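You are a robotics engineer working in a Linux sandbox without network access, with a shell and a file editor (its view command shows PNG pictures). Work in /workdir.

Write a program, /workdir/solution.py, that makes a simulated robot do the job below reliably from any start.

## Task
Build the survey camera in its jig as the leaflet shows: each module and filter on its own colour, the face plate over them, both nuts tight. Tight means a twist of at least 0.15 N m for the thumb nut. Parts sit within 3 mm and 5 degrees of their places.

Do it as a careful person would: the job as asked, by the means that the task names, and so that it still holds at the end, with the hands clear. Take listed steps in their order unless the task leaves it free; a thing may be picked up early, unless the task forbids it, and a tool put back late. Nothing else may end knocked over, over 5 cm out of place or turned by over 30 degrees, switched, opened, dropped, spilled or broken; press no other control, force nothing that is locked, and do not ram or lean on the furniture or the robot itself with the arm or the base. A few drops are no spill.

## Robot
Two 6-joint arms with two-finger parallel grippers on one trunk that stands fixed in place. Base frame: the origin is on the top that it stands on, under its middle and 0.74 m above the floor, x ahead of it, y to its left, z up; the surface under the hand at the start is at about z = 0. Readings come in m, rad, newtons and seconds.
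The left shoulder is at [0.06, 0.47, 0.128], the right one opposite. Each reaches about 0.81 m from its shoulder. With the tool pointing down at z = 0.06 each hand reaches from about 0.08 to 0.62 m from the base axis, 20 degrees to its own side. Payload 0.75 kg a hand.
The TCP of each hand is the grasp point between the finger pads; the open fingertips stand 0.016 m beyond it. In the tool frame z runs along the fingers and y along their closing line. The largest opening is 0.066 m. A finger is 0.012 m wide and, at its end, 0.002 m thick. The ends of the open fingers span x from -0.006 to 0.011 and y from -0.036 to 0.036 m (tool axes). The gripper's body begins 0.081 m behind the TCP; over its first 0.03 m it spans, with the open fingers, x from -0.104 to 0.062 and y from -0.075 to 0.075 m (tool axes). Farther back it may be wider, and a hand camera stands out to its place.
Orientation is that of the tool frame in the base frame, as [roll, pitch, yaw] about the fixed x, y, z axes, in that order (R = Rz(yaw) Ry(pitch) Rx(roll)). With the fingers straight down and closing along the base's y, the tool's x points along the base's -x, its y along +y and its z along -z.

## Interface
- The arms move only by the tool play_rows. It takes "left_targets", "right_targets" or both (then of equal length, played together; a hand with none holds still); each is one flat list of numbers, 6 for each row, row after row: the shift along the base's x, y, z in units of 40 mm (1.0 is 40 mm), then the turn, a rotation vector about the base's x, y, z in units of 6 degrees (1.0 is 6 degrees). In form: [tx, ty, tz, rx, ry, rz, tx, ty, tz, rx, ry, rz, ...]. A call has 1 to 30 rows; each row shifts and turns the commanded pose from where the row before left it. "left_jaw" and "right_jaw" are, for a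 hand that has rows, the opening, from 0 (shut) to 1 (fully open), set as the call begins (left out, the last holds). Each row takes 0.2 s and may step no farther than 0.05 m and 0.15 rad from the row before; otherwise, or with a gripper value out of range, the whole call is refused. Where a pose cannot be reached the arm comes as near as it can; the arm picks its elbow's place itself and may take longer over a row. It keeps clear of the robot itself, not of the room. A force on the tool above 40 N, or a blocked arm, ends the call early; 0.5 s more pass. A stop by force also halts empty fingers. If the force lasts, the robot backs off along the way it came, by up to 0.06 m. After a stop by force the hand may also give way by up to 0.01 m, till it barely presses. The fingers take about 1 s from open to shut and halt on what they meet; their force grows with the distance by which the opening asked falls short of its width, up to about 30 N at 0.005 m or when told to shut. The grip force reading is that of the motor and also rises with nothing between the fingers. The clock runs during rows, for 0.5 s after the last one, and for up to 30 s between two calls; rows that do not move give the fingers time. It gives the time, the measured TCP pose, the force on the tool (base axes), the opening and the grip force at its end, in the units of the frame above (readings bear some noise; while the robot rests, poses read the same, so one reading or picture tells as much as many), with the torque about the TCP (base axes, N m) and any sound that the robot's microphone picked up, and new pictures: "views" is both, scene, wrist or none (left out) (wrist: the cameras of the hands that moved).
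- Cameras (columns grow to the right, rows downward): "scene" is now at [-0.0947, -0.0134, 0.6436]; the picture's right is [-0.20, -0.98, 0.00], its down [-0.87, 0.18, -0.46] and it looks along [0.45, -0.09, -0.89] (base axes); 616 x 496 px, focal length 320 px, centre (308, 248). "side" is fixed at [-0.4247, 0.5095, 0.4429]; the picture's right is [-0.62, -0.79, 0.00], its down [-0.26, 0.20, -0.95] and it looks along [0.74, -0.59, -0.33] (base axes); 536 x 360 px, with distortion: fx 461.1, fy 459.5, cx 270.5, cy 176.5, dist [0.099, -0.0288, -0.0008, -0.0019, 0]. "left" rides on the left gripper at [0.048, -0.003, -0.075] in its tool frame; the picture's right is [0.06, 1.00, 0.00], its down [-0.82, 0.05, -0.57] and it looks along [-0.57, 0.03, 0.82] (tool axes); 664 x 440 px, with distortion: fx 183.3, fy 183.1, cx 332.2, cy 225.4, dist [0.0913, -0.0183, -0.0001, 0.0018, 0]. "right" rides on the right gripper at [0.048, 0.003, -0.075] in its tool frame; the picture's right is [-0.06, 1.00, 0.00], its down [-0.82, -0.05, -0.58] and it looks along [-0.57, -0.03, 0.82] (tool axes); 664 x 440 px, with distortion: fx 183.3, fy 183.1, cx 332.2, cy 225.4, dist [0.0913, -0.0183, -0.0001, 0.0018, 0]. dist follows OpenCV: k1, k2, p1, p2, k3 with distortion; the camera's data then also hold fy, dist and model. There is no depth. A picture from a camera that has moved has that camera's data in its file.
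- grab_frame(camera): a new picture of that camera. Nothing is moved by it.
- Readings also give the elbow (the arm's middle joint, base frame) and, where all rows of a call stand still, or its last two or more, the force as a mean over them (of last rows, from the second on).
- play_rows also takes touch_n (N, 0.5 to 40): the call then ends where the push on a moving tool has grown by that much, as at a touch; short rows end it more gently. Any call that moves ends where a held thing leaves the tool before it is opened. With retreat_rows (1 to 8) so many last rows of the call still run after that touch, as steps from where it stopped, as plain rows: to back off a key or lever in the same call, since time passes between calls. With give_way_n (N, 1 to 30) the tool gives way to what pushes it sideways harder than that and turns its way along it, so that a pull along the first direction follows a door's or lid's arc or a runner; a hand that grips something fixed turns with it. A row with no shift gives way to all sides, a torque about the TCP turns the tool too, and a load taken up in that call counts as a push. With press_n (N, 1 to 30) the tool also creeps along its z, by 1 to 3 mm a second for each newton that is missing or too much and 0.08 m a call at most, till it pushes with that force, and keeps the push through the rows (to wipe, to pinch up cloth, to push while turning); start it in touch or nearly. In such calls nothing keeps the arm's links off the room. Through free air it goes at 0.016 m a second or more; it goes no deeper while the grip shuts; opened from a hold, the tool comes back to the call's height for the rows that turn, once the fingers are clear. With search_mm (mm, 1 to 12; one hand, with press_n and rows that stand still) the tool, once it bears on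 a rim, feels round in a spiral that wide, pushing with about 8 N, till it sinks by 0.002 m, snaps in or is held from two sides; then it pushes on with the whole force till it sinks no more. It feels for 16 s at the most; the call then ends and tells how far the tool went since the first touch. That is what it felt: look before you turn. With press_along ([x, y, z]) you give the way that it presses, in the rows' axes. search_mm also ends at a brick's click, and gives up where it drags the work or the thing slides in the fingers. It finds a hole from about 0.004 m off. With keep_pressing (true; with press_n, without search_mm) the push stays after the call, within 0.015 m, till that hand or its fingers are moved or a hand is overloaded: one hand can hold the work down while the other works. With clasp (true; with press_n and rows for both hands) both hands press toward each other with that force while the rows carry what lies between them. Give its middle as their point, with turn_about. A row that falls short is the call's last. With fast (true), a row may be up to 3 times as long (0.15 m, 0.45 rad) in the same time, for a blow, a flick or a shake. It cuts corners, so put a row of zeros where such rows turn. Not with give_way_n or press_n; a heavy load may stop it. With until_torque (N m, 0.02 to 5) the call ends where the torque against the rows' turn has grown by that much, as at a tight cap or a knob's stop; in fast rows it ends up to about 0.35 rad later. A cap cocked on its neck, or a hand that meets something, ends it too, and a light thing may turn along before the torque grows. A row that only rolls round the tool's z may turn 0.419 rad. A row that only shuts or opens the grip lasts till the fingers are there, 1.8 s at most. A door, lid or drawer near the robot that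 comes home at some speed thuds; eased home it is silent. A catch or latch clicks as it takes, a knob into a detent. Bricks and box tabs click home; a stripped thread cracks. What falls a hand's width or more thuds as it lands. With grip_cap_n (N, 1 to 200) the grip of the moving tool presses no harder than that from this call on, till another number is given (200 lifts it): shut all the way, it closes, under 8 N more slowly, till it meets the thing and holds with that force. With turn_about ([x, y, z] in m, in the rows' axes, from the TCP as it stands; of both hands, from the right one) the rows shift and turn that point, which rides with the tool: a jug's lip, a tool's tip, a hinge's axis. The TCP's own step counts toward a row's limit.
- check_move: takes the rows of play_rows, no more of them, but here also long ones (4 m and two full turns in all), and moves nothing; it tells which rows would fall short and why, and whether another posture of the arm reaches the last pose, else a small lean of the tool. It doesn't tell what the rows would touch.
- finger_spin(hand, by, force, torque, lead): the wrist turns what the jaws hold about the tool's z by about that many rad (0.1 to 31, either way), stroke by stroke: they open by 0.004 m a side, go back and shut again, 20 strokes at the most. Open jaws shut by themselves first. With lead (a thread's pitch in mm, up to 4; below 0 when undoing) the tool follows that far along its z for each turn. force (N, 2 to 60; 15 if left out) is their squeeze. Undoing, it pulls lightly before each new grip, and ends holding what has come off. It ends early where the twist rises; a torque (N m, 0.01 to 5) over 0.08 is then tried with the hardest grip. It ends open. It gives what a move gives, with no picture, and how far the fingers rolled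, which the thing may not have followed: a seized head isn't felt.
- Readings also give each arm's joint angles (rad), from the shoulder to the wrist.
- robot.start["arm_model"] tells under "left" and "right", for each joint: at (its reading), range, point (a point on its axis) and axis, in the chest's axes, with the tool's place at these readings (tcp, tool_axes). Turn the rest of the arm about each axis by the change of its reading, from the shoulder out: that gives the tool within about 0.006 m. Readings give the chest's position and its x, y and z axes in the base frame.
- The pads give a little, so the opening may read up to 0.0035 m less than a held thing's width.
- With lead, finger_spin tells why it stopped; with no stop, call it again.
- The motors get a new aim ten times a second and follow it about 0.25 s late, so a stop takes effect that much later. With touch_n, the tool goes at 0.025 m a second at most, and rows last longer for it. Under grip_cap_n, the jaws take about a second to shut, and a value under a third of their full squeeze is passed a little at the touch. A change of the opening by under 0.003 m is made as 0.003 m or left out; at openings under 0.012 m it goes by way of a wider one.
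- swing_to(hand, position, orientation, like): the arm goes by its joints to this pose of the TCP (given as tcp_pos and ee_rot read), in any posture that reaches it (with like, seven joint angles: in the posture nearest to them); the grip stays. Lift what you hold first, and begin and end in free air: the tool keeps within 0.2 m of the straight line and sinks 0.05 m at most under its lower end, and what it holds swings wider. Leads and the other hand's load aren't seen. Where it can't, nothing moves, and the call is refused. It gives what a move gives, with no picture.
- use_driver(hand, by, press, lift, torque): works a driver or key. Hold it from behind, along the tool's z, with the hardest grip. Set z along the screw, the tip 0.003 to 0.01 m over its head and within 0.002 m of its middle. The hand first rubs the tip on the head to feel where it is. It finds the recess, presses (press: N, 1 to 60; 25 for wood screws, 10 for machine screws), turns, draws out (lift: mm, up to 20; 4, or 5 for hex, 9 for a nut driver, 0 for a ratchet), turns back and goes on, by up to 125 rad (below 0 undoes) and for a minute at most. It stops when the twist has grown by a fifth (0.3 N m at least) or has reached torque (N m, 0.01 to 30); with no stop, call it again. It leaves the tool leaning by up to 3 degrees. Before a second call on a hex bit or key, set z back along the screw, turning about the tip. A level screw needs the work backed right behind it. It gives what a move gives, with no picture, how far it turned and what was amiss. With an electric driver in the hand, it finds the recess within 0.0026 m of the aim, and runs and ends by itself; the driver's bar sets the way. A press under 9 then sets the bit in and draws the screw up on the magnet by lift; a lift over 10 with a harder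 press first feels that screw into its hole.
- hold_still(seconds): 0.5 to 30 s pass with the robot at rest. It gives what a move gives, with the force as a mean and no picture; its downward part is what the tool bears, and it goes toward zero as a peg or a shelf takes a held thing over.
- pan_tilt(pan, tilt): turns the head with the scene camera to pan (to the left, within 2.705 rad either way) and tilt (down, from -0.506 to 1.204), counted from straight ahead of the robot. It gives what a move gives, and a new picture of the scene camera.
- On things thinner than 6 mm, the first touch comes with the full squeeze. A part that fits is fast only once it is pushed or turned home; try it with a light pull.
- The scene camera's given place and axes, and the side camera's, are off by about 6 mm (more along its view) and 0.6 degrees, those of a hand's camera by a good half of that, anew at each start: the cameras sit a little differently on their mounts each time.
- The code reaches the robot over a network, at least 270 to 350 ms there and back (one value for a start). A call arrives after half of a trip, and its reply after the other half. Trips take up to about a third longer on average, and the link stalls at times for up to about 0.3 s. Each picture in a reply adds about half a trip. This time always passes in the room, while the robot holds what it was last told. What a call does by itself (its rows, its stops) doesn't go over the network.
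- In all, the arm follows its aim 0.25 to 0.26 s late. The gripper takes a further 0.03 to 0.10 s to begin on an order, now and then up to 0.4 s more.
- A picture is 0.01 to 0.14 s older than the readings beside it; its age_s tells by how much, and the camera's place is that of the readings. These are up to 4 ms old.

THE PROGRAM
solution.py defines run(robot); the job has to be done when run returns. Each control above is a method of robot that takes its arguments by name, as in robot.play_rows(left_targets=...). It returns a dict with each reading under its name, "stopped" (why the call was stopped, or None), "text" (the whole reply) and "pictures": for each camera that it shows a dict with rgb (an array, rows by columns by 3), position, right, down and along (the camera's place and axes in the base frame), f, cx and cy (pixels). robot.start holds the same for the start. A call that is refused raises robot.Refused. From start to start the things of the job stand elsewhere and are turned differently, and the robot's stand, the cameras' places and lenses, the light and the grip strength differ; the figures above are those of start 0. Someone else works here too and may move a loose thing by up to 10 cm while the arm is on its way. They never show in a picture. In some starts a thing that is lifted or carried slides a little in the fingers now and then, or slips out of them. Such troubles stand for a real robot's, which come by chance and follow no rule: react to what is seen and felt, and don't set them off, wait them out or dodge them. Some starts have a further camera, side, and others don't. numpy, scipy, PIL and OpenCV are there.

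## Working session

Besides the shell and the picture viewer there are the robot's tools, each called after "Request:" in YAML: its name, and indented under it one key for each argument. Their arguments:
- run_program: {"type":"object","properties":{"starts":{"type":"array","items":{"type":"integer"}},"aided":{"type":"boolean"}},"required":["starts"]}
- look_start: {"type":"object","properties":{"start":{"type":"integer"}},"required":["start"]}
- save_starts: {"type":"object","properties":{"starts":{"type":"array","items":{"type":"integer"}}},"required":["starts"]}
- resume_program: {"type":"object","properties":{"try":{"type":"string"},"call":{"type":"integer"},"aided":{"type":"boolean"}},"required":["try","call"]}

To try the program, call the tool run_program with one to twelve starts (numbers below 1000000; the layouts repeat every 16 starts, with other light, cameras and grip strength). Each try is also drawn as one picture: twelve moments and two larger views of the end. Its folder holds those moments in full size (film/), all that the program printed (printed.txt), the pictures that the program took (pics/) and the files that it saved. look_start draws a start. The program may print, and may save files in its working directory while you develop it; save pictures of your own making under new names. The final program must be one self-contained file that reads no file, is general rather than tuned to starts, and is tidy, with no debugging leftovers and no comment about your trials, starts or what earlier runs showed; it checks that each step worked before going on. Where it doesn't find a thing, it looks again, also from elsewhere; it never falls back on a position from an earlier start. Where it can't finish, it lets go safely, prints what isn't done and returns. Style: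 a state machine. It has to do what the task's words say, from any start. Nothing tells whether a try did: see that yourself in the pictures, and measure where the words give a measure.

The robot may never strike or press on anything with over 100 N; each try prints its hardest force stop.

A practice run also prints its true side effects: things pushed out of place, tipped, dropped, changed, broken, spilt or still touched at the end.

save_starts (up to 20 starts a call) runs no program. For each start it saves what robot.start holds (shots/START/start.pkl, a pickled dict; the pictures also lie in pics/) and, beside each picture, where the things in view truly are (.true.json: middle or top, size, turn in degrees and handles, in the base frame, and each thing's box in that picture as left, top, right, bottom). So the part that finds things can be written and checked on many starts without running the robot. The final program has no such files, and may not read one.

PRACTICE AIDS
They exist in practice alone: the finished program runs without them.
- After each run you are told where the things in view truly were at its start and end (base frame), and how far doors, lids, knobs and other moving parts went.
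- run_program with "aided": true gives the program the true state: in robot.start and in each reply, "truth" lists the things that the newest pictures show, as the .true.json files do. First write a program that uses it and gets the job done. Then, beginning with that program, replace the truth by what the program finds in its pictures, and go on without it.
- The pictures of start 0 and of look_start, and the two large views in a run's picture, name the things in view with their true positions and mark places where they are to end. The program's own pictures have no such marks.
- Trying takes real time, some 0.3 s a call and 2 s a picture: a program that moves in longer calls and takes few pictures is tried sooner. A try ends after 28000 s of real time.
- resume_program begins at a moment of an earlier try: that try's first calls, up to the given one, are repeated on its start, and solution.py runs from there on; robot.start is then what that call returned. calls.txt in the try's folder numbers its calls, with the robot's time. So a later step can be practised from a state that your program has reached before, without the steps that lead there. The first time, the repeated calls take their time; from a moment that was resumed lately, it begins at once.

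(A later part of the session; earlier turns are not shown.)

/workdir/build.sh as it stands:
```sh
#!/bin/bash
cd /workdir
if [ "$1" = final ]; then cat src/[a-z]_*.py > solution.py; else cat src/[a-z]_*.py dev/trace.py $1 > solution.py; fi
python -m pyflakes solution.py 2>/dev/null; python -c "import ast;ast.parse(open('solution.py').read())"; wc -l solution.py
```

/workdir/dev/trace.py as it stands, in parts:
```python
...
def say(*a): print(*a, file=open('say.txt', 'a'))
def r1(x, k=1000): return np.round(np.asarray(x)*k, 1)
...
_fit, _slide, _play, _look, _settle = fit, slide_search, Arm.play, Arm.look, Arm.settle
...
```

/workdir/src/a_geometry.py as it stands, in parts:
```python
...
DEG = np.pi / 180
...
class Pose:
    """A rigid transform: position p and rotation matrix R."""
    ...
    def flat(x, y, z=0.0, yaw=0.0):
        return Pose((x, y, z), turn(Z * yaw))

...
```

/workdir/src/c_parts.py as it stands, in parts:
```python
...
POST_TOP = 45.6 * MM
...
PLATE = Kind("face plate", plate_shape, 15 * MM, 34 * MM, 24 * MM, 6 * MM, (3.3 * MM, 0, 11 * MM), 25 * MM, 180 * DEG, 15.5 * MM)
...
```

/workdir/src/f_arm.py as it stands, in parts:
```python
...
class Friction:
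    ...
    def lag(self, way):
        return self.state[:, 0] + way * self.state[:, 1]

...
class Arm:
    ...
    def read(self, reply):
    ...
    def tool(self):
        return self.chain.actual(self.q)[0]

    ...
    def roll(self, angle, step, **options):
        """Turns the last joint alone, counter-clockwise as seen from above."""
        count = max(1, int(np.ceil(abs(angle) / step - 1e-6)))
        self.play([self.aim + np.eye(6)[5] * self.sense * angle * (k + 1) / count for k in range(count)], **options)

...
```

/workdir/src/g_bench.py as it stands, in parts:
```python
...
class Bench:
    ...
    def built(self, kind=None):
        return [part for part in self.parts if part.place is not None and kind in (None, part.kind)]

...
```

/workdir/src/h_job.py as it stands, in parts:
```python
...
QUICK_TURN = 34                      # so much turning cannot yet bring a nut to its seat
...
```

```bash
cd /workdir && for s in 50 51 54; do echo == $s; grep -n "" runs/026_start$s/say.txt | sed -n '/START_THREAD/,$p' | awk '/look#/{match($0,/truth.*/); print "   look " substr($0,RSTART,90); next} /fit sight_nut/{print "      nutfit", $5,$6,$7,$8,$9,$10,$11; next} /roll/{if($0!~/w=4[01]/) printf "%s %s %s %s%s\n",$4,$6,$7,$8,($0~/stopped/?" STOP":""); next} /^[0-9]*:[A-Z]/{print $1,$5,$6}' | awk '/^w=/{sub(/^w=/,""); printf "[%s] ",$0; next} {print}' | tail -n +20 | head -36 | cut -c1-700; done
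```

```text
== 50
411:SCREW right c298
[22.8 tz=-0.02 q5=2.845 lag5=5] 413:REGRIP right c299
   look truth [([287, -148, 62], -108.0, 0), ([391, 194, 11], 36.0, 0)]
      nutfit 0.97 39 d [ 0.1 -0.5 0.3
420:SCREW right c304
[22.8 tz=-0.01 q5=2.840 lag5=10] 422:REGRIP right c305
   look truth [([287, -148, 61], -73.0, 0), ([391, 194, 11], 36.0, 0)]
      nutfit 0.88 35 d [ 0.2 -0.3 0.
429:SCREW right c309
[22.5 tz=0.03 q5=1.076 lag5=1] [22.5 tz=0.0 q5=1.674 lag5=4] [22.5 tz=0.02 q5=2.274 lag5=3] [22.5 tz=0.01 q5=2.848 lag5=2] 434:REGRIP right c313
   look truth [([287, -148, 60], -39.0, 0), ([391, 194, 11], 36.0, 0)]
      nutfit 0.92 36 d [ 0.2 -0.3 0.1
441:SCREW right c317
[22.2 tz=0.05 q5=-2.260 lag5=10] [22.2 tz=0.1 q5=-1.658 lag5=8] [22.2 tz=0.08 q5=-1.054 lag5=4] [22.2 tz=0.22 q5=-0.464 lag5=14] 446:TIGHTEN right c321
[22.2 tz=0.33 q5=-0.453 lag5=23] [22.2 tz=0.22 q5=-0.428 lag5=18] [22.2 tz=0.23 q5=-0.405 lag5=15] [22.2 tz=0.3 q5=-0.393 lag5=23] [22.2 tz=0.24 q5=-0.366 lag5=16] [22.2 tz=0.31 q5=-0.356 lag5=26] [22.2 tz=0.3 q5=-0.325 lag5=15] [22.2 tz=0.33 q5=-0.315 lag5=25]    look truth [([287, -148, 60], -180.0, 0), ([391, 194, 11], 36.0, 0)]
      nutfit 0.88 36 d [-0.6 -2.3 3.5 0.
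459:GIVE_UP right c332
== 51
      nutfit 1.00 40 d [ 0. -0.4 0.2
461:SCREW right c321
[22.8 tz=0.05 q5=2.829 lag5=21] 463:REGRIP right c322
   look truth [([389, 296, 11], 85.0, 0), ([288, -149, 62], -28.0, 0)]
      nutfit 1.00 39 d [-0.2 -0.4 -0.1 0.1
470:SCREW right c327
[23.2 tz=0.06 q5=2.826 lag5=24] 472:REGRIP right c328
   look truth [([389, 296, 11], 85.0, 0), ([287, -148, 61], 5.0, 0)]
      nutfit 1.00 39 d [-0.2 -0.5 -0. 0.6
479:SCREW right c332
[23.2 tz=0.08 q5=1.052 lag5=14] [23.2 tz=0.04 q5=1.654 lag5=12] [23.2 tz=0.03 q5=2.259 lag5=8] [23.2 tz=0.11 q5=2.834 lag5=16] 484:REGRIP right c336
   look truth [([389, 296, 11], 85.0, 0), ([287, -149, 60], 40.0, 0)]
      nutfit 1.00 40 d [-0.1 -0.4 0. 0.2
491:SCREW right c341
[22.8 tz=0.05 q5=-2.262 lag5=16] [22.8 tz=0.0 q5=-1.658 lag5=12] [22.8 tz=0.11 q5=-1.061 lag5=15] [22.4 tz=0.17 q5=-0.466 lag5=20] 496:TIGHTEN right c345
[22.4 tz=0.16 q5=-0.438 lag5=12] [22.4 tz=0.19 q5=-0.422 lag5=16] [22.4 tz=0.16 q5=-0.399 lag5=13] [22.4 tz=0.16 q5=-0.382 lag5=16] [22.4 tz=0.18 q5=-0.359 lag5=13] [22.4 tz=0.15 q5=-0.345 lag5=19] [22.4 tz=0.2 q5=-0.321 lag5=15] [22.4 tz=0.3 q5=-0.297 lag5=11] [22.4 tz=0.25 q5=-0.290 lag5=24] [22.4 tz=0.31 q5=-0.265 lag5=19] [22.4 tz=0.25 q5=-0.240 lag5=14]    look truth [([389, 296, 11], 85.0, 0), ([287, -148, 60], -97.0, 0)]
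      nutfit 0.88 36 d [-1.4 -1.9 3.2 -0.2
512:GIVE_UP right c359
== 54
436:SCREW left c297
[22.6 tz=0.03 q5=-2.837 lag5=-13] 438:REGRIP left c298
   look truth [([289, -48, 62], -61.0, 0), ([193, 371, 11], 164.0, 0)]
      nutfit 0.93 37 d [ 0. -0.7 -0.2
445:SCREW left c302
[22.6 tz=0.01 q5=-2.840 lag5=-10] 447:REGRIP left c303
   look truth [([289, -48, 61], -28.0, 0), ([193, 371, 11], 164.0, 0)]
      nutfit 0.97 39 d [-0. -0.8 -0.1 -1.3
454:SCREW left c307
[22.9 tz=0.06 q5=-1.054 lag5=-11] [22.9 tz=0.06 q5=-1.657 lag5=-7] [22.9 tz=0.03 q5=-2.260 lag5=-4] [22.9 tz=0.07 q5=-2.842 lag5=-8] 459:REGRIP left c311
   look truth [([287, -48, 60], 6.0, 0), ([193, 371, 11], 164.0, 0)]
      nutfit 0.97 39 d [-0.1 -1. 0.3 -1.1
466:SCREW left c316
[22.9 tz=0.05 q5=2.245 lag5=-3] [22.9 tz=0.03 q5=1.645 lag5=-4] [22.9 tz=0.07 q5=1.050 lag5=-8] [22.6 tz=0.12 q5=0.451 lag5=-9] 471:TIGHTEN left c320
[22.6 tz=0.07 q5=0.428 lag5=-6] [22.3 tz=0.07 q5=0.407 lag5=-5] [22.3 tz=0.06 q5=0.389 lag5=-7] [22.3 tz=0.11 q5=0.372 lag5=-10] 476:SCREW left c324
[22.3 tz=-0.12 q5=0.174 lag5=1 STOP] 478:TIGHTEN left c325
[22.3 tz=0.1 q5=0.174 lag5=-19] [22.3 tz=0.26 q5=0.164 lag5=-29] [22.3 tz=0.3 q5=0.148 lag5=-34] [22.3 tz=0.3 q5=0.130 lag5=-35] [22.3 tz=0.3 q5=0.112 lag5=-37]    look truth [([288, -48, 60], -137.0, 0), ([193, 371, 11], 164.0, 0)]
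      nutfit 0.90 36 d [-0.7 0.6 1.6 -0.4
488:CHOOSE left c333
489:APPROACH left c333
   look truth [([288, -48, 60], -137.0, 0), ([193, 371, 11], 164.0, 0)]
493:GRASP left c335
   look truth [([288, -48, 60], -137.0, 0), ([193, 371, 11], 164.0, 0)]
498:CARRY left c344
   look truth [([288, -48, 60], -137.0, 0), ([191, 372, 103], 164.0, 1)]
501:START_THREAD left c346
[22.3 tz=0.02 q5=2.847 lag5=3]    look truth [([288, -48, 60], -137.0, 0), ([288, 91, 76], -64.0, 1)]
   look truth [([288, -48, 60], -137.0, 0), ([289, 88, 69], -64.0, 1)]
   look truth [([288, -48, 60], -137.0, 0), ([289, 89, 69], -64.0, 1)]
   look truth [([288, -47, 60], -136.0, 0), ([288, 89, 65], -64.0, 0)]
[22.3 tz=0.06 q5=1.265 lag5=-15] 519:REGRIP left c360
   look truth [([288, -48, 60], -137.0, 0), ([289, 88, 65], -155.0, 0)]
      nutfit 1.00 39 d [ 0.4 -1.1 1.2
526:SCREW left c366
[22.3 tz=0.05 q5=-2.824 lag5=-26] 528:REGRIP left c367
   look truth [([288, -48, 60], -136.0, 0), ([288, 88, 64], -120.0, 0)]
```

```bash
cd /workdir && grep -n "" runs/026_start53/say.txt | sed -n '478,530p' | cut -c1-190; ls runs | tr '\n' ' '; grep -il "spin" runs/0*/solution.py
```

```text
478:   roll t=736.5 w=41.0 g=0.1 tz=0.04 q5=2.834 lag5=16  
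479:   look#97 c330 t=737.6 w=41.0 tool [289.9 -44.6  74.4] truth [([289, -48, 62], 94.0, 0), ([274, 229, 11], 57.0, 0)]
480:     fit sight_work plate:bla 0.85 241 d [ 0.1  0.2 -0.  -0.4 -0.9  7.1] at [289.   22.9  45.7] lean 0.2
481:     fit sight_nut nut:gol 0.92 36 d [-0.  -0.8 -0.  -0.9 -0.1  0. ] at [289.1 -45.9  50.7] lean 0.2
482:   grip t=745.9 w=22.6 g=20.3 tz=0.03 q5=2.840 lag5=3  
483:SCREW gold thumb nut left c334 t=745.9 cpu=54 
484:   roll t=750.2 w=22.6 g=20.0 tz=0.1 q5=-2.839 lag5=-11  
485:REGRIP gold thumb nut left c335 t=750.2 cpu=54 
486:   grip t=751.8 w=41.0 g=0.1 tz=0.05 q5=-2.853 lag5=3  
487:   roll t=755.7 w=41.0 g=0.1 tz=-0.02 q5=2.833 lag5=17  
488:   look#98 c338 t=756.8 w=41.0 tool [288.6 -46.1  71.9] truth [([288, -48, 61], 128.0, 0), ([274, 229, 11], 57.0, 0)]
489:     fit sight_work plate:bla 0.86 232 d [-0.2 -0.2  0.2  0.1  0.2 -5.8] at [288.8  22.7  45.8] lean 0.2
490:     fit sight_nut nut:gol 0.97 38 d [ 0.1 -1.1  0.4 -0.6  0.2  0. ] at [288.6 -46.4  50.6] lean 0.2
491:   grip t=759.2 w=23.0 g=19.5 tz=0.02 q5=2.844 lag5=6  
492:SCREW gold thumb nut left c339 t=759.2 cpu=54 
493:   roll t=762.5 w=23.0 g=20.0 tz=0.04 q5=-1.063 lag5=-3  
494:   roll t=764.5 w=23.0 g=20.4 tz=0.03 q5=-1.665 lag5=-1  
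495:   roll t=766.6 w=23.0 g=20.2 tz=0.02 q5=-2.264 lag5=-2  
496:   roll t=768.7 w=23.0 g=20.5 tz=0.0 q5=-2.843 lag5=-7  
497:REGRIP gold thumb nut left c343 t=768.7 cpu=54 
498:   grip t=770.1 w=41.0 g=0.0 tz=0.02 q5=-2.850 lag5=0  
499:   roll t=774.0 w=41.0 g=0.0 tz=-0.02 q5=2.829 lag5=21  
500:   look#99 c346 t=775.1 w=41.0 tool [289.5 -44.6  70.3] truth [([289, -48, 60], 163.0, 0), ([274, 229, 11], 57.0, 0)]
501:     fit sight_work plate:bla 0.82 227 d [-0.3 -0.1 -0.2  0.9 -0.2  9.6] at [288.6  22.6  45.6] lean 0.2
502:     fit sight_nut nut:gol 0.95 37 d [ 0.3 -0.8  0.3 -1.5  0.1  0. ] at [289.2 -46.2  49.5] lean 0.2
503:   grip t=779.2 w=23.0 g=20.2 tz=0.03 q5=2.840 lag5=-0  
504:SCREW gold thumb nut left c348 t=779.2 cpu=55 
505:   roll t=781.6 w=23.0 g=20.3 tz=0.07 q5=2.242 lag5=-2  
506:   roll t=783.6 w=23.0 g=19.8 tz=0.07 q5=1.642 lag5=-2  
507:   roll t=785.7 w=22.6 g=20.0 tz=0.06 q5=1.044 lag5=-4  
508:   roll t=788.2 w=22.6 g=19.8 tz=0.19 q5=0.453 lag5=-12  
509:TIGHTEN gold thumb nut left c352 t=788.2 cpu=55 
510:   roll t=789.2 w=22.6 g=20.3 tz=0.2 q5=0.432 lag5=-12  
511:   roll t=790.3 w=22.6 g=19.6 tz=0.17 q5=0.412 lag5=-12  
512:   roll t=791.4 w=22.6 g=20.0 tz=0.21 q5=0.393 lag5=-13  
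513:   roll t=792.6 w=22.6 g=19.7 tz=0.19 q5=0.373 lag5=-13  
514:   roll t=793.6 w=22.6 g=19.9 tz=0.22 q5=0.356 lag5=-16  
515:   roll t=794.7 w=22.6 g=20.3 tz=0.2 q5=0.332 lag5=-12  
516:   roll t=795.8 w=22.6 g=19.7 tz=0.18 q5=0.316 lag5=-16  
517:   roll t=796.9 w=22.6 g=20.8 tz=0.19 q5=0.290 lag5=-10  
518:   roll t=798.2 w=22.6 g=20.0 tz=0.19 q5=0.272 lag5=-12  
519:   roll t=799.5 w=22.6 g=20.2 tz=0.22 q5=0.253 lag5=-13  
520:   roll t=800.6 w=22.6 g=20.4 tz=0.23 q5=0.232 lag5=-12  
521:REGRIP gold thumb nut left c363 t=800.6 cpu=55 
522:   grip t=802.2 w=41.0 g=0.1 tz=0.03 q5=0.222 lag5=-2  
523:   roll t=804.5 w=41.0 g=0.0 tz=0.03 q5=2.836 lag5=14  
524:   look#100 c366 t=805.5 w=41.0 tool [289.8 -45.3  73.1] truth [([287, -48, 60], 31.0, 0), ([274, 229, 11], 57.0, 0)]
525:     fit sight_work plate:bla 0.86 236 d [  0.2  -0.5   0.1  -1.3  -0.7 -17.1] at [288.7  22.1  45.8] lean 0.1
526:     fit sight_nut nut:gol 0.90 36 d [ 0.3 -0.7  0.4 -1.1  0.1  0. ] at [288.2 -46.6  49.5] lean 0.3
527:   grip t=813.6 w=22.6 g=19.9 tz=0.02 q5=2.846 lag5=4  
528:SCREW gold thumb nut left c370 t=813.6 cpu=56 
529:   roll t=814.9 w=22.2 g=19.8 tz=-0.08 q5=2.788 lag5=4 stopped in row 3 (left hand): the torque grew by the amount asked; the commanded pose is now the measured one 
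530:TIGHTEN gold thumb nut left c371 t=814.9 cpu=56 
002_start1 003_start1 004_start1 005_start0 005_start4 005_start7 006_start1 006_start4 007_start1 007_start4 008_start4 009_start4 010_start4 011_start4 012_start20 013_start20 014_start20 014_start5 015_start20 015_start5 016_start20 017_start20 018_start20 019_start32 019_start33 019_start34 019_start35 019_start36 019_start37 019_start38 019_start39 019_start40 019_start41 019_start42 019_start43 020_start44 020_start45 020_start46 020_start47 021_start48 021_start49 021_start50 021_start52 022_start48 023_start48 024_start48 024_start49 024_start50 024_start52 025_start50 026_start50 026_start51 026_start53 026_start54 runs/012_start20/solution.py
runs/021_start48/solution.py
runs/021_start49/solution.py
runs/021_start50/solution.py
runs/021_start52/solution.py
runs/022_start48/solution.py
runs/023_start48/solution.py
runs/024_start48/solution.py
runs/024_start49/solution.py
runs/024_start50/solution.py
runs/024_start52/solution.py
runs/025_start50/solution.py
runs/026_start50/solution.py
runs/026_start51/solution.py
runs/026_start53/solution.py
runs/026_start54/solution.py
```

```bash
cd /workdir && grep -h "look#" runs/026_start5[34]/say.txt | grep -E ", 6[56]\]" | cut -c1-200; cat > dev/x_nut2.py <<'EOF'
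def show(j, tag, n=5):
    a = j.arm; tw = [a.twist]; lag=[(a.aim-a.q)[5]]
    for k in range(n): a.read(j.robot.hold_still(seconds=0.5)); tw.append(a.twist); lag.append((a.aim-a.q)[5])
    _look(a); T = a.reply.get('truth') or []
    nut = min((t for t in T if t['name'] == 'thumb nut'), key=lambda t: np.linalg.norm(np.array(t['centre'])-a.tool.p))
    say(f'DATA {tag} q5 {a.q[5]/DEG:.1f} tw {np.mean(tw):.3f} sd {np.std(tw):.3f} lag {np.mean(lag)*1000:.1f} w {a.width*1000:.1f} nut {nut["yaw"]}', r1(nut['centre']), [t['yaw'] for t in T if t['name'] == 'face plate'])
def go_on(j, state):
    global QUICK_TURN
    arm = j.arm; b = j.bench; pl = b.built(PLATE)[0]
    b.housing = b.housing @ pl.place @ Pose.flat(0, 0, POST_TOP, round(pl.place.yaw/(np.pi/2))*np.pi/2).inv; pl.place = Pose.flat(0, 0, POST_TOP, round(pl.place.yaw/(np.pi/2))*np.pi/2)
    while j.turned < 35: state = state()
    assert state == j.regrip
    state()
    arm.roll(-(37.3-j.turned), 0.2); show(j, 'near')
    for k in range(22):
        _play(arm, [arm.aim - np.eye(6)[5]*arm.sense*0.05]); show(j, f'in {k}')
        if k > 8 and arm.twist > 0.42: break
    for k in range(12):
        _play(arm, [arm.aim + np.eye(6)[5]*arm.sense*0.04]); show(j, f'out {k}', 3)
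EOF
python dev/revive.py 024_start50 289 dev/x_nut2.py
```

```text
   look#56 c182 t=400.6 w=21.1 tool [316.8  47.7  76.5] truth [([313, 44, 65], 156.0, 0)]
   look#63 c204 t=446.5 w=20.7 tool [314.7  -4.5  78.3] truth [([313, -5, 65], -77.0, 2)]
   look#70 c230 t=506.6 w=21.1 tool [262.   49.   78.5] truth [([262, 45, 66], -152.0, 1)]
   look#92 c301 t=663.4 w=22.2 tool [289.4 -46.   72.2] truth [([289, -48, 65], 53.0, 0), ([274, 229, 11], 57.0, 0)]
   look#93 c305 t=672.7 w=41.3 tool [289.9 -46.5  74.3] truth [([289, -48, 65], -39.0, 0), ([274, 229, 11], 57.0, 0)]
   look#49 c150 t=339.3 w=20.9 tool [262.5  41.5  76.4] truth [([262, 45, 66], -151.0, 1)]
   look#57 c178 t=401.8 w=20.6 tool [315.5  41.   80. ] truth [([313, 46, 66], 171.0, 1)]
   look#64 c200 t=447.1 w=20.6 tool [317.2 -11.3  76.6] truth [([314, -5, 66], -78.0, 0)]
   look#71 c224 t=495.6 w=20.9 tool [266.4 -12.7  79.9] truth [([263, -5, 66], -179.0, 1)]
   look#86 c273 t=605.4 w=22.3 tool [288.5 -51.   73.5] truth [([288, -47, 65], -107.0, 0), ([193, 371, 11], 164.0, 0)]
   look#87 c277 t=615.3 w=41.5 tool [288.4 -51.5  76.2] truth [([288, -47, 65], 163.0, 0), ([193, 371, 11], 164.0, 0)]
   look#101 c359 t=793.8 w=22.3 tool [291.8  83.1  74.3] truth [([288, -47, 60], -136.0, 0), ([288, 89, 65], -64.0, 0)]
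   look#102 c363 t=806.9 w=41.2 tool [292.2  81.9  73.3] truth [([288, -48, 60], -137.0, 0), ([289, 88, 65], -155.0, 0)]
1765 solution.py
start_thread
```

Request:
resume_program:
  try: "024_start50"
  call: 289
  aided: true

```text
start 50: the program ran to its end; ended at 1078 s after 272 calls; force stops 0; side effects: survey nut1 is still touched; picture: runs/027_start50/film.png
truly, at the start (base frame, m): blue camera module middle [0.389, -0.177, 0.02], turned -180.0 degrees; blue lens filter middle [0.087, -0.054, 0.009], turned -117.0 degrees; green camera module middle [0.443, -0.027, 0.02], turned 53.0 degrees; green lens filter middle [0.375, -0.082, 0.009], turned 19.0 degrees; red camera module middle [0.146, 0.199, 0.02], turned 179.0 degrees; red lens filter middle [0.296, 0.109, 0.009], turned 138.0 degrees; purple camera module middle [0.102, 0.296, 0.02], turned 86.0 degrees; purple lens filter middle [0.286, -0.323, 0.009], turned -177.0 degrees; face plate middle [0.36, -0.431, 0.013], turned 175.0 degrees; thumb nut middle [0.454, 0.182, 0.011], turned 117.0 degrees; thumb nut middle [0.391, 0.194, 0.011], turned 36.0 degrees; camera housing middle [0.288, -0.08, 0.032], turned -90.0 degrees; leaflet middle [0.653, -0.136, 0.133], turned -90.0 degrees
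truly, at the end (base frame, m): blue lens filter middle [0.313, -0.054, 0.052], turned -57.0 degrees; green lens filter middle [0.313, -0.104, 0.052], turned -11.0 degrees; red camera module middle [0.263, -0.055, 0.036], turned 0.0 degrees; red lens filter middle [0.263, -0.055, 0.052], turned -17.0 degrees; purple camera module middle [0.263, -0.105, 0.036], turned -90.0 degrees; purple lens filter middle [0.263, -0.104, 0.052], turned 177.0 degrees; face plate middle [0.288, -0.079, 0.059], turned -89.0 degrees; thumb nut middle [0.289, -0.148, 0.06], turned -161.0 degrees; thumb nut middle [0.391, 0.194, 0.011], turned 36.0 degrees; camera housing middle [0.288, -0.08, 0.032], turned -89.0 degrees; leaflet middle [0.653, -0.136, 0.133], turned -90.0 degrees; torch middle [0.663, 0.44, 0.022], turned -94.0 degrees
```

```bash
cd /workdir; grep -E "look#[0-4] |DATA" runs/027_start50/say.txt | cut -c1-170
```

```text
   look#0 c292 t=667.0 w=22.5 tool [ 283.3 -151.2   90.1] truth [([287, -147, 82], -144.0, 0), ([391, 194, 11], 36.0, 0)]
   look#1 c296 t=674.3 w=22.5 tool [ 283.9 -151.8   78.9] truth [([288, -148, 71], -144.0, 0), ([391, 194, 11], 36.0, 0)]
   look#2 c298 t=678.3 w=22.8 tool [ 284.6 -151.3   73.2] truth [([288, -147, 65], -144.0, 0), ([391, 194, 11], 36.0, 0)]
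   look#3 c302 t=689.2 w=40.5 tool [ 285.  -150.5   73. ] truth [([288, -147, 65], 125.0, 0), ([391, 194, 11], 36.0, 0)]
   look#4 c307 t=704.6 w=40.5 tool [ 285.  -150.4   73.2] truth [([287, -148, 64], 158.0, 0), ([391, 194, 11], 36.0, 0)]
DATA near q5 -75.5 tw 0.035 sd 0.020 lag 8.7 w 22.5 nut -116.0 [ 288. -147.   61.] [-90.0]
DATA in 0 q5 -72.4 tw -0.002 sd 0.026 lag 4.0 w 22.5 nut -119.0 [ 288. -147.   60.] [-90.0]
DATA in 1 q5 -69.5 tw 0.025 sd 0.021 lag 4.2 w 22.5 nut -122.0 [ 288. -147.   61.] [-90.0]
DATA in 2 q5 -66.4 tw 0.017 sd 0.015 lag -0.2 w 22.5 nut -125.0 [ 288. -147.   61.] [-90.0]
DATA in 3 q5 -64.2 tw 0.098 sd 0.013 lag 9.9 w 22.5 nut -128.0 [ 288. -147.   60.] [-90.0]
DATA in 4 q5 -61.0 tw 0.030 sd 0.026 lag 5.4 w 22.5 nut -131.0 [ 288. -147.   60.] [-90.0]
DATA in 5 q5 -58.1 tw 0.028 sd 0.019 lag 4.6 w 22.5 nut -134.0 [ 288. -147.   61.] [-90.0]
DATA in 6 q5 -55.3 tw 0.070 sd 0.023 lag 7.2 w 22.5 nut -137.0 [ 288. -147.   60.] [-90.0]
DATA in 7 q5 -52.1 tw 0.028 sd 0.016 lag 1.7 w 22.5 nut -140.0 [ 288. -147.   60.] [-90.0]
DATA in 8 q5 -49.8 tw 0.095 sd 0.045 lag 12.9 w 22.5 nut -143.0 [ 288. -148.   61.] [-90.0]
DATA in 9 q5 -46.8 tw 0.055 sd 0.020 lag 8.4 w 22.5 nut -146.0 [ 288. -147.   61.] [-90.0]
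DATA in 10 q5 -43.9 tw 0.038 sd 0.027 lag 6.3 w 22.5 nut -148.0 [ 288. -147.   61.] [-90.0]
DATA in 11 q5 -40.9 tw 0.053 sd 0.049 lag 5.6 w 22.5 nut -151.0 [ 288. -147.   61.] [-90.0]
DATA in 12 q5 -38.2 tw 0.108 sd 0.021 lag 9.5 w 22.5 nut -154.0 [ 288. -148.   60.] [-90.0]
DATA in 13 q5 -35.4 tw 0.068 sd 0.047 lag 9.0 w 22.5 nut -157.0 [ 288. -148.   60.] [-90.0]
DATA in 14 q5 -32.5 tw 0.118 sd 0.075 lag 12.2 w 22.5 nut -160.0 [ 288. -148.   60.] [-90.0]
DATA in 15 q5 -29.7 tw 0.140 sd 0.042 lag 9.5 w 22.5 nut -163.0 [ 288. -148.   60.] [-90.0]
DATA in 16 q5 -26.6 tw 0.133 sd 0.043 lag 8.4 w 22.5 nut -166.0 [ 288. -148.   60.] [-91.0]
DATA in 17 q5 -23.8 tw 0.117 sd 0.053 lag 9.1 w 22.5 nut -168.0 [ 287. -148.   61.] [-91.0]
DATA in 18 q5 -20.9 tw 0.193 sd 0.084 lag 7.8 w 22.5 nut -171.0 [ 287. -148.   60.] [-91.0]
DATA in 19 q5 -18.4 tw 0.180 sd 0.072 lag 15.0 w 22.5 nut -174.0 [ 287. -148.   60.] [-91.0]
DATA in 20 q5 -15.3 tw 0.185 sd 0.106 lag 14.8 w 22.5 nut -177.0 [ 287. -148.   61.] [-91.0]
DATA in 21 q5 -12.4 tw 0.205 sd 0.094 lag 10.2 w 22.5 nut -179.0 [ 287. -148.   60.] [-91.0]
DATA out 0 q5 -14.4 tw -0.067 sd 0.027 lag -4.0 w 22.5 nut -178.0 [ 288. -147.   60.] [-90.0]
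DATA out 1 q5 -16.2 tw -0.100 sd 0.024 lag -7.0 w 22.2 nut -178.0 [ 289. -148.   60.] [-90.0]
DATA out 2 q5 -18.6 tw -0.095 sd 0.048 lag -7.8 w 22.2 nut -178.0 [ 288. -148.   60.] [-90.0]
DATA out 3 q5 -21.1 tw -0.142 sd 0.058 lag -8.1 w 22.2 nut -177.0 [ 289. -148.   60.] [-89.0]
DATA out 4 q5 -22.8 tw -0.193 sd 0.049 lag -18.0 w 22.2 nut -176.0 [ 289. -148.   60.] [-89.0]
DATA out 5 q5 -25.8 tw -0.152 sd 0.089 lag -6.6 w 22.2 nut -175.0 [ 289. -148.   60.] [-89.0]
DATA out 6 q5 -27.6 tw -0.195 sd 0.090 lag -14.0 w 22.2 nut -173.0 [ 289. -148.   60.] [-89.0]
DATA out 7 q5 -30.3 tw -0.168 sd 0.071 lag -7.3 w 22.2 nut -170.0 [ 289. -148.   60.] [-89.0]
DATA out 8 q5 -32.2 tw -0.188 sd 0.054 lag -13.5 w 22.2 nut -168.0 [ 289. -148.   60.] [-89.0]
DATA out 9 q5 -34.7 tw -0.133 sd 0.079 lag -10.0 w 22.2 nut -166.0 [ 289. -148.   60.] [-89.0]
DATA out 10 q5 -36.9 tw -0.142 sd 0.046 lag -9.2 w 22.2 nut -164.0 [ 289. -148.   60.] [-89.0]
DATA out 11 q5 -39.4 tw -0.103 sd 0.051 lag -5.6 w 22.2 nut -161.0 [ 289. -148.   60.] [-89.0]
```

```bash
cd /workdir && for s in 51 53 54; do echo == $s; awk '/^SEAT/{n++} /^CHOOSE/{if(n>1) print buf; buf="";n=0} n>0{buf=buf "\n" $0}' runs/026_start$s/say.txt | grep -v "fit sight_work" | cut -c1-150; done; grep -n "" runs/026_start53/say.txt | sed -n '/APPROACH/,/CARRY/p' | head -40 | cut -c1-160
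```

```text
== 51

SEAT red camera module left c39 t=111.9 cpu=8 
   look#13 c41 t=115.2 w=28.8 tool [252.7 -50.6  57.3] truth [([262, -54, 50], -180.0, 1)]
     fit sight_held module:red 0.87 123 d [-0.6  0.2 -2.5  6.6  8.7  4. ] at [257.8 -50.2  30.8] lean 1.3
     slide module:red 0.74 [-0.4  0.1 -3.1  0. ]
     fit sight_held module:red 0.88 125 d [-0.6  0.2 -2.6 10.   9.1  3.5] at [257.7 -50.2  30.7] lean 1.5
     fit sight_held module:red 0.88 125 d [-0.2  0.2  0.6 10.   9.1  3.5] at [257.7 -50.2  30.7] lean 1.5
   look#14 c45 t=122.5 w=28.8 tool [252.4 -52.3  59.4] truth [([262, -56, 52], 180.0, 0)]
     fit sight_held module:red 0.79 116 d [  0.   -0.5  -0.1 -15.4  -3.3   1.2] at [257.8 -53.   32.8] lean 0.9
     offset [ 1.  -0.4 15.9] lean 1.0 held [ 0.2  0.5 27.1]
   look#15 c47 t=126.8 w=28.8 tool [253.  -53.1  54.8] truth [([263, -57, 47], 180.0, 0)]
     fit sight_held module:red 0.84 108 d [0.  0.1 0.1 1.1 0.2 0.4] at [258.6 -53.5  28.4] lean 0.6
     offset [ 1.4 -0.2 11.9] lean 0.6 held [ 0.3  0.4 27. ]
SEAT red camera module left c47 t=126.8 cpu=10 
   look#16 c49 t=130.6 w=28.8 tool [252.5 -52.6  67.9] truth [([262, -56, 60], 180.0, 1)]
     fit sight_held module:red 0.78 108 d [ 0.   0.2 -0.   8.7 -1.8  0.6] at [257.9 -52.7  41.4] lean 0.4
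   look#17 c53 t=138.0 w=28.8 tool [253.3 -53.2  57. ] truth [([263, -57, 50], 180.0, 1)]
     fit sight_held module:red 0.73 108 d [  0.2  -0.3   0.1 -10.4  -5.2  -1. ] at [258.8 -53.7  30.6] lean 0.7
     slide module:red 0.70 [ 0.  0. -0.  0.]
     fit sight_held module:red 0.73 109 d [  0.2  -0.4   0.1 -12.5  -7.2  -0.6] at [258.9 -53.7  30.6] lean 0.8
     fit sight_held module:red 0.73 109 d [  0.2  -0.4   0.1 -12.5  -7.2  -0.6] at [258.9 -53.7  30.6] lean 0.8
     offset [ 1.3  0.5 14. ] lean 0.7 held [ 0.5  0.5 27. ]
   look#18 c56 t=143.5 w=28.8 tool [253.8 -52.5  59.3] truth [([263, -56, 52], 180.0, 1)]
     fit sight_held module:red 0.84 104 d [ 0.1  0.4  0.1 12.3 -4.5 -1.1] at [259.4 -52.2  32.9] lean 1.1
     offset [-0.   0.8 16.2] lean 1.0 held [ 0.6  0.1 27. ]
   look#19 c58 t=147.8 w=28.8 tool [254.4 -52.6  52.2] truth [([264, -56, 45], 180.0, 1)]
     fit sight_held module:red 0.80 102 d [ 0.2  0.2  0.1  3.5 -4.2  1.3] at [260.1 -52.8  26. ] lean 0.4
     offset [0.5 1.2 9.3] lean 0.4 held [ 0.8 -0.1 26.9]
SEAT red camera module left c58 t=147.8 cpu=11 
   look#20 c60 t=151.1 w=28.8 tool [252.5 -52.3  62.7] truth [([262, -56, 55], 180.0, 2)]
     fit sight_held module:red 0.86 120 d [-0.4 -0.2 -0.1 -4.9 13.   0.1] at [257.5 -52.5  36.3] lean 0.9
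   look#21 c64 t=158.3 w=28.8 tool [251.4 -51.5  56.5] truth [([261, -55, 49], 180.0, 1)]
     fit sight_held module:red 0.88 113 d [-0.1  0.1 -0.3  3.7  2.  -0.5] at [256.8 -51.5  30. ] lean 0.5
     offset [-0.7 -1.3 13.4] lean 0.4 held [ 0.3  0.  27.1]
   look#22 c67 t=163.7 w=28.8 tool [253.1 -52.4  58.3] truth [([263, -56, 51], 180.0, 1)]
     fit sight_held module:red 0.80 114 d [-0.4 -0.  -0.1 -1.7 10.3 -1.6] at [258.1 -52.5  31.7] lean 0.5
     offset [ 0.4 -0.1 14.9] lean 0.5 held [-0.1  0.1 27.1]
   look#23 c69 t=168.0 w=28.8 tool [253.5 -52.6  46.2] truth [([263, -56, 39], -180.0, 0)]
     fit sight_held module:red 0.80 98 d [  0.6   0.2   0.4   4.2 -16.    2.3] at [259.4 -52.6  20. ] lean 1.0
     offset [0.3 1.  3.3] lean 0.9 held [ 0.5 -0.1 26.9]
   grip t=170.2 w=38.0 g=0.1 tz=-0.02 q5=-1.761 lag5=-1  
INSPECT red camera module left c71 t=172.8 cpu=13 
   look#24 c72 t=173.9 w=38.0 tool [254.  -53.5 107.7] truth [([263, -56, 36], -180.0, 0)]
     fit inspect module:red 0.86 62 d [ 0.2 -0.6  0.9 -7.6  1.2 -0.2] at [258.6 -52.9  17.5] lean 0.4
== 53

SEAT green camera module left c126 t=292.6 cpu=19 
   look#39 c128 t=295.9 w=28.9 tool [313.6  -7.5  60.8] truth [([313, -5, 57], 180.0, 0)]
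     fit sight_held module:gre 0.77 108 d [ 0.1  0.2  0.1 -2.9 -6.1  3.2] at [313.8  -3.4  37. ] lean 0.3
   look#40 c132 t=303.1 w=28.9 tool [312.3  -7.   56. ] truth [([312, -5, 52], 180.0, 0)]
     fit sight_held module:gre 0.71 100 d [-0.1  0.  -0.   2.7  0.7  0.3] at [312.4  -3.   32.2] lean 0.2
     slide module:gre 0.64 [ 0.  0. -0.  0.]
     fit sight_held module:gre 0.71 100 d [-0.   0.  -0.   2.8  0.4  0.3] at [312.4  -3.   32.2] lean 0.2
     fit sight_held module:gre 0.71 100 d [-0.   0.  -0.   2.8  0.4  0.3] at [312.4  -3.   32.2] lean 0.2
     offset [ 0.4  1.  15.7] lean 0.3 held [ 4.   0.1 23.8]
   look#41 c134 t=307.4 w=28.9 tool [313.8  -7.3  52.4] truth [([313, -6, 48], 179.0, 1)]
     fit sight_held module:gre 0.67 92 d [-0.2  0.   0.4 -3.8 17.1 -1.1] at [313.8  -3.4  28.9] lean 0.9
     slide module:gre 0.63 [ 0.  0. -0.  0.]
     fit sight_held module:gre 0.66 91 d [-0.2  0.   0.4 -4.8 17.8 -1.6] at [313.8  -3.4  28.9] lean 1.0
     fit sight_held module:gre 0.66 91 d [-0.2  0.   0.4 -4.8 17.8 -1.6] at [313.8  -3.4  28.9] lean 1.0
     offset [-0.4 -0.3 12.6] lean 0.9 held [ 4.  -0.1 23.4]
SEAT green camera module left c134 t=307.4 cpu=21 
   look#42 c136 t=311.1 w=28.9 tool [311.9  -7.1  64.9] truth [([311, -5, 61], 179.0, 0)]
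     fit sight_held module:gre 0.71 103 d [ 0.2 -0.  -0.2  5.3 -5.2 -0.6] at [312.5  -3.1  41.3] lean 0.4
     slide module:gre 0.68 [ 0.  0. -0.  0.]
     fit sight_held module:gre 0.71 103 d [ 0.2 -0.  -0.2  5.6 -6.4 -0.1] at [312.5  -3.1  41.2] lean 0.5
     fit sight_held module:gre 0.71 103 d [ 0.2 -0.  -0.2  5.6 -6.4 -0.1] at [312.5  -3.1  41.2] lean 0.5
   look#43 c140 t=318.4 w=28.9 tool [313.3  -8.8  58.8] truth [([313, -7, 55], 180.0, 1)]
     fit sight_held module:gre 0.73 102 d [-0.1 -0.   0.1 -4.3  1.2  0.1] at [313.7  -5.   35.2] lean 0.6
     slide module:gre 0.70 [ 0.  0. -0.  0.]
     fit sight_held module:gre 0.74 103 d [-0.1 -0.   0.1 -4.2  3.1 -0.1] at [313.6  -5.   35.3] lean 0.6
     fit sight_held module:gre 0.74 103 d [-0.1 -0.   0.1 -4.2  3.1 -0.1] at [313.6  -5.   35.3] lean 0.6
     offset [-1.4 -0.2 19. ] lean 0.5 held [ 4.   0.  23.5]
   look#44 c144 t=325.8 w=28.9 tool [312.1  -6.8  54.4] truth [([311, -5, 51], 179.0, 1)]
     fit sight_held module:gre 0.70 98 d [-0.1 -0.3 -0.2 -5.3  3.1  0.8] at [312.3  -3.   30.8] lean 0.3
     slide module:gre 0.63 [ 0.  0. -0.  0.]
     fit sight_held module:gre 0.70 98 d [-0.1 -0.3 -0.2 -5.6  3.5  0.6] at [312.3  -3.   30.8] lean 0.3
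     fit sight_held module:gre 0.70 98 d [-0.1 -0.3 -0.2 -5.6  3.5  0.6] at [312.3  -3.   30.8] lean 0.3
     offset [ 0.4  1.2 14.5] lean 0.3 held [ 3.7 -0.1 23.7]
   look#45 c148 t=333.3 w=28.9 tool [312.8  -7.3  53.8] truth [([312, -5, 50], 180.0, 1)]
     fit sight_held module:gre 0.71 96 d [ 0.   0.2  0.2  4.8 -0.5 -1.3] at [313.   -3.1  30.3] lean 0.4
     slide module:gre 0.64 [ 0.  0. -0.  0.]
     fit sight_held module:gre 0.71 96 d [-0.1  0.3  0.2  5.5  1.8 -1.5] at [313.   -3.1  30.4] lean 0.5
     fit sight_held module:gre 0.71 96 d [-0.1  0.3  0.2  5.5  1.8 -1.5] at [313.   -3.1  30.4] lean 0.5
     offset [ 0.2  0.5 14. ] lean 0.5 held [ 3.9 -0.1 23.5]
   look#46 c150 t=337.4 w=28.9 tool [313.9  -8.   48.8] truth [([313, -6, 45], 180.0, 0)]
     fit sight_held module:gre 0.76 93 d [ 0.2  0.3  0.1  6.3 -6.3  1.1] at [314.4  -3.8  25.4] lean 0.6
     offset [-0.3 -0.9  9.1] lean 0.5 held [ 4.2  0.1 23.4]
SEAT green camera module left c150 t=337.4 cpu=24 
   look#47 c152 t=340.8 w=28.9 tool [315.2  -8.6  65.8] truth [([315, -6, 62], 180.0, 1)]
     fit sight_held module:gre 0.67 97 d [-0.3 -0.1 -0.1 -3.7 10.1  1.9] at [315.3  -4.7  42.3] lean 0.6
     slide module:gre 0.71 [ 0.  0. -0.  0.]
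     fit sight_held module:gre 0.71 100 d [-0.7 -0.1 -0.1 -2.4 20.5 -1.9] at [315.   -4.7  42.3] lean 1.0
     fit sight_held module:gre 0.71 100 d [-0.7 -0.1 -0.1 -2.4 20.5 -1.9] at [315.   -4.7  42.3] lean 1.0
   look#48 c156 t=348.2 w=28.9 tool [313.6  -9.2  55.7] truth [([313, -7, 52], 180.0, 1)]
     fit sight_held module:gre 0.69 99 d [  0.4  -0.    0.1  -0.4 -11.3   0.2] at [314.3  -5.2  32.3] lean 1.1
     slide module:gre 0.70 [ 0.  0. -0.  0.]
     fit sight_held module:gre 0.71 102 d [  0.5  -0.    0.1   0.  -13.9   1.1] at [314.4  -5.2  32.3] lean 1.2
     fit sight_held module:gre 0.71 102 d [  0.5  -0.    0.1   0.  -13.9   1.1] at [314.4  -5.2  32.3] lean 1.2
     offset [-1.7 -0.8 16.1] lean 1.1 held [ 4.1 -0.2 23.4]
   look#49 c158 t=351.9 w=28.9 tool [313.5  -7.3  54.9] truth [([313, -5, 51], 180.0, 0)]
     fit sight_held module:gre 0.72 99 d [ 0.1 -0.1 -0.  -4.7 -5.   3. ] at [314.   -3.3  31.5] lean 0.5
     slide module:gre 0.67 [ 0.  0. -0.  0.]
     fit sight_held module:gre 0.72 99 d [ 0.2 -0.1 -0.1 -4.8 -5.9  3.3] at [314.   -3.3  31.5] lean 0.6
     fit sight_held module:gre 0.72 99 d [ 0.2 -0.1 -0.1 -4.8 -5.9  3.3] at [314.   -3.3  31.5] lean 0.6
     offset [ 0.1 -0.3 15.2] lean 0.5 held [ 4.  -0.  23.4]
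   look#50 c160 t=355.9 w=28.9 tool [313.1  -7.6  45.6] truth [([312, -6, 42], 180.0, 0)]
     fit sight_held module:gre 0.72 88 d [-0.   0.3  0.3  8.3  1.7  0.2] at [313.4  -3.1  22.5] lean 0.6
     slide module:gre 0.68 [ 0.  0. -0.  0.]
     fit sight_held module:gre 0.75 91 d [-0.   0.5  0.4 12.3  1.   0.2] at [313.4  -2.9  22.6] lean 0.8
     fit sight_held module:gre 0.75 91 d [-0.   0.5  0.4 12.3  1.   0.2] at [313.4  -2.9  22.6] lean 0.8
     offset [0.2 0.1 6.2] lean 0.6 held [ 4.4 -0.1 23.1]
   grip t=358.2 w=37.8 g=0.0 tz=0.01 q5=-0.508 lag5=0  
INSPECT green camera module left c162 t=360.7 cpu=26 
   look#51 c163 t=361.8 w=37.8 tool [312.8  -7.5 106.9] truth [([313, -5, 36], -180.0, 0)]
     fit inspect module:gre 0.94 78 d [ 0.3  0.4  0.3  0.2  4.2 14.9] at [313.8  -3.3  16.8] lean 0.2
== 54

SEAT green camera module left c105 t=251.2 cpu=16 
   look#34 c107 t=254.5 w=28.7 tool [314.4 -13.7  60.2] truth [([313, -5, 55], 90.0, 1)]
     fit sight_held module:gre 0.83 116 d [-0.1  0.4  0.4  5.8  0.6  3.8] at [314.2  -9.6  36.1] lean 0.7
   look#35 c109 t=257.9 w=28.7 tool [314.3 -14.5  56.2] truth [([313, -6, 51], 90.0, 0)]
     fit sight_held module:gre 0.82 110 d [ 0.1 -0.1 -0.1 -8.2 -3.7 -2.1] at [314.4 -10.9  32. ] lean 0.5
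     offset [ 0.  -0.6 15.6] lean 0.4 held [ 3.8  0.1 24.2]
   look#36 c111 t=262.0 w=28.7 tool [314.2 -14.1  50.9] truth [([313, -5, 46], 90.0, 0)]
     fit sight_held module:gre 0.69 81 d [ 0.  -0.   0.  -1.8 -0.2 -0.1] at [314.4 -10.4  26.7] lean 0.5
     slide module:gre 0.69 [ 0.  0. -0.  0.]
     fit sight_held module:gre 0.73 101 d [ 0.  -0.1  0.1 -5.5  0.   3.7] at [314.4 -10.5  26.7] lean 0.7
     fit sight_held module:gre 0.73 101 d [ 0.  -0.1  0.1 -5.5  0.   3.7] at [314.4 -10.5  26.7] lean 0.7
     offset [-0.1 -0.1 10.1] lean 0.7 held [ 3.7  0.2 24.2]
SEAT green camera module left c111 t=262.0 cpu=17 
   look#37 c113 t=265.7 w=28.7 tool [314.2 -14.8  66.1] truth [([313, -6, 61], 90.0, 0)]
     fit sight_held module:gre 0.77 113 d [ 0.   0.1 -0.1  7.3 -0.9 -1.8] at [314.5 -10.9  41.8] lean 0.4
   look#38 c117 t=273.2 w=28.7 tool [313.9 -13.1  56.5] truth [([312, -4, 51], 90.0, 0)]
     fit sight_held module:gre 0.73 99 d [-0.  -0.2  0.1 -8.1  0.2 -1.3] at [314.   -9.4  32.4] lean 0.3
     slide module:gre 0.65 [ 0.  0. -0.  0.]
     fit sight_held module:gre 0.72 97 d [-0.  -0.2  0.2 -9.7  0.2 -2.8] at [314.   -9.4  32.4] lean 0.3
     fit sight_held module:gre 0.72 97 d [-0.  -0.2  0.2 -9.7  0.2 -2.8] at [314.   -9.4  32.4] lean 0.3
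     offset [-0.5  0.7 15.9] lean 0.2 held [ 3.6  0.2 24.1]
   look#39 c119 t=277.4 w=28.7 tool [314.8 -14.   49.9] truth [([313, -5, 45], 90.0, 0)]
     fit sight_held module:gre 0.76 91 d [ 0.1  0.1 -0.2  6.3 -3.4 -1. ] at [315.1 -10.3  25.6] lean 0.4
     offset [0.8 0.2 9.1] lean 0.4 held [ 3.7  0.3 24.3]
SEAT green camera module left c119 t=277.4 cpu=19 
   look#40 c121 t=280.9 w=28.7 tool [314.7 -15.   65.6] truth [([313, -6, 61], 90.0, 1)]
     fit sight_held module:gre 0.81 118 d [-0.1  0.  -0.   0.7  1.6  2.9] at [314.7 -11.3  41.3] lean 0.1
   look#41 c123 t=284.4 w=28.7 tool [314.1 -14.1  56.2] truth [([313, -5, 51], 90.0, 0)]
     fit sight_held module:gre 0.80 110 d [-0.   0.2  0.4  4.5  2.2 -0.6] at [314.1 -10.1  32.2] lean 0.2
     offset [-0.2  0.3 16. ] lean 0.3 held [ 3.9  0.2 24. ]
   look#42 c125 t=288.6 w=28.7 tool [314.5 -13.4  48.4] truth [([313, -5, 43], 90.0, 0)]
     fit sight_held module:gre 0.71 84 d [-0.1 -0.1 -0.2 -2.3  1.8 -5. ] at [314.7  -9.6  24.3] lean 0.2
     slide module:gre 0.70 [ 0.  0. -0.  0.]
     fit sight_held module:gre 0.69 81 d [-0.1 -0.1 -0.2 -3.4  2.6 -4.8] at [314.6  -9.6  24.3] lean 0.2
     fit sight_held module:gre 0.69 81 d [-0.1 -0.1 -0.2 -3.4  2.6 -4.8] at [314.6  -9.6  24.3] lean 0.2
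     offset [0.2 0.6 7.8] lean 0.1 held [ 3.9  0.1 24.2]
   grip t=290.6 w=37.7 g=0.1 tz=0.0 q5=-0.426 lag5=-1  
INSPECT green camera module left c127 t=292.9 cpu=20 
   look#43 c128 t=294.0 w=37.7 tool [313.8 -12.1 108.2] truth [([313, -5, 36], 90.0, 0)]
     fit inspect module:gre 0.95 79 d [ 0.1  0.1  0.3 -9.8 -0.9 -0.6] at [314.7 -10.3  17. ] lean 0.6
39:APPROACH purple camera module left c28 t=79.8 cpu=7 
40:   look#10 c30 t=85.7 w=47.2 tool [236.  376.1 113.5] truth [([233, 367, 20], 84.0, 0)]
41:     slide module:pur 0.64 [ 0. -8.  0.  0.]
42:     fit sight_loose module:pur 0.91 147 d [  0.2  -0.4   0.5   4.2   4.2 -95.7] at [234.8 369.    0.5] lean 0.3
43:GRASP purple camera module left c30 t=85.7 cpu=8 
44:   look#11 c33 t=91.3 w=47.2 tool [239.4 367.7  66.8] truth [([164, 326, 20], 83.0, 0)]
45:     slide module:pur 0.01 [8. 6. 0. 0.]
46:     fit sight_loose module:pur 0.00 0 d [ 0.   0.  -0.5  0.   0.   0. ] at [242.8 375.    0. ] lean 0.0
47:APPROACH purple camera module left c33 t=91.3 cpu=8 
48:   look#12 c36 t=97.0 w=47.2 tool [238.6 367.7 106.3] truth [([164, 326, 20], 83.0, 0)]
49:     slide module:pur 0.02 [  16.     8.     0.  -523.6]
50:     fit sight_loose module:pur 0.00 0 d [ 0.   0.  -0.5  0.   0.   0. ] at [250.8 377.    0. ] lean 0.0
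51:SEARCH purple camera module left c36 t=97.0 cpu=8 
52:APPROACH purple camera module left c38 t=100.4 cpu=9 
53:   look#13 c40 t=109.2 w=47.2 tool [162.6 329.4 109.2] truth [([164, 326, 20], 83.0, 0)]
54:     slide module:pur 0.64 [   2.    -8.     0.  -174.5]
55:     fit sight_loose module:pur 0.75 74 d [-1.4  0.5  0.6 11.3 -1.6 70.1] at [165.2 329.1   0.6] lean 0.7
56:GRASP purple camera module left c40 t=109.2 cpu=10 
57:   look#14 c43 t=115.1 w=47.2 tool [163.3 321.   68.1] truth [([164, 326, 20], 83.0, 0)]
58:     slide module:pur 0.66 [0. 0. 0. 0.]
59:     fit sight_loose module:pur 0.86 121 d [ 0.3 -0.1  1.2  2.5  6.1 -6.8] at [165.5 329.1   1.9] lean 0.4
60:   grip t=120.8 w=28.9 g=19.7 tz=0.05 q5=-0.383 lag5=-2  
61:CARRY purple camera module left c47 t=123.5 cpu=10 
82:APPROACH blue camera module left c60 t=148.8 cpu=11 
83:   look#20 c62 t=155.7 w=46.8 tool [367.1 362.9 113.2] truth [([363, 360, 20], 113.0, 0)]
84:     slide module:blu 0.63 [  0.   -6.    0.  349.1]
85:     fit sight_loose module:blu 0.97 126 d [-0.4 -0.8  0.6  1.3 -6.7 50.9] at [364.7 361.2   0.6] lean 0.4
86:GRASP blue camera module left c62 t=155.7 cpu=12 
87:   look#21 c65 t=162.1 w=46.8 tool [365.  358.7  66.5] truth [([363, 360, 20], 113.0, 0)]
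88:     slide module:blu 0.75 [0. 0. 0. 0.]
89:     fit sight_loose module:blu 0.89 153 d [ 0.2  0.4  0.   0.7 -5.8  2.4] at [364.9 361.5   0.6] lean 0.3
90:   grip t=172.2 w=28.9 g=20.1 tz=0.0 q5=-0.841 lag5=-0  
91:CARRY blue camera module left c71 t=174.8 cpu=12 
112:APPROACH red camera module left c84 t=199.7 cpu=14 
113:   look#27 c86 t=205.9 w=46.8 tool [487.8 193.4 109.8] truth [([482, 187, 20], 77.0, 0)]
114:     slide module:red 0.83 [  -6.    -4.     0.  -174.5]
115:     fit sight_loose module:red 0.96 156 d [  0.8  -0.3   0.1  -3.9   0.6 -44.4] at [483.7 188.    0.1] lean 0.2
116:     slide nut:gol 0.73 [-6. -6.  0.  0.]
117:     fit sight_loose nut:gol 0.87 33 d [ 0.5  0.5 -0.2  5.5  3.2  0.5] at [386.6 205.3  -0.2] lean 0.4
118:GRASP red camera module left c86 t=205.9 cpu=15 
```

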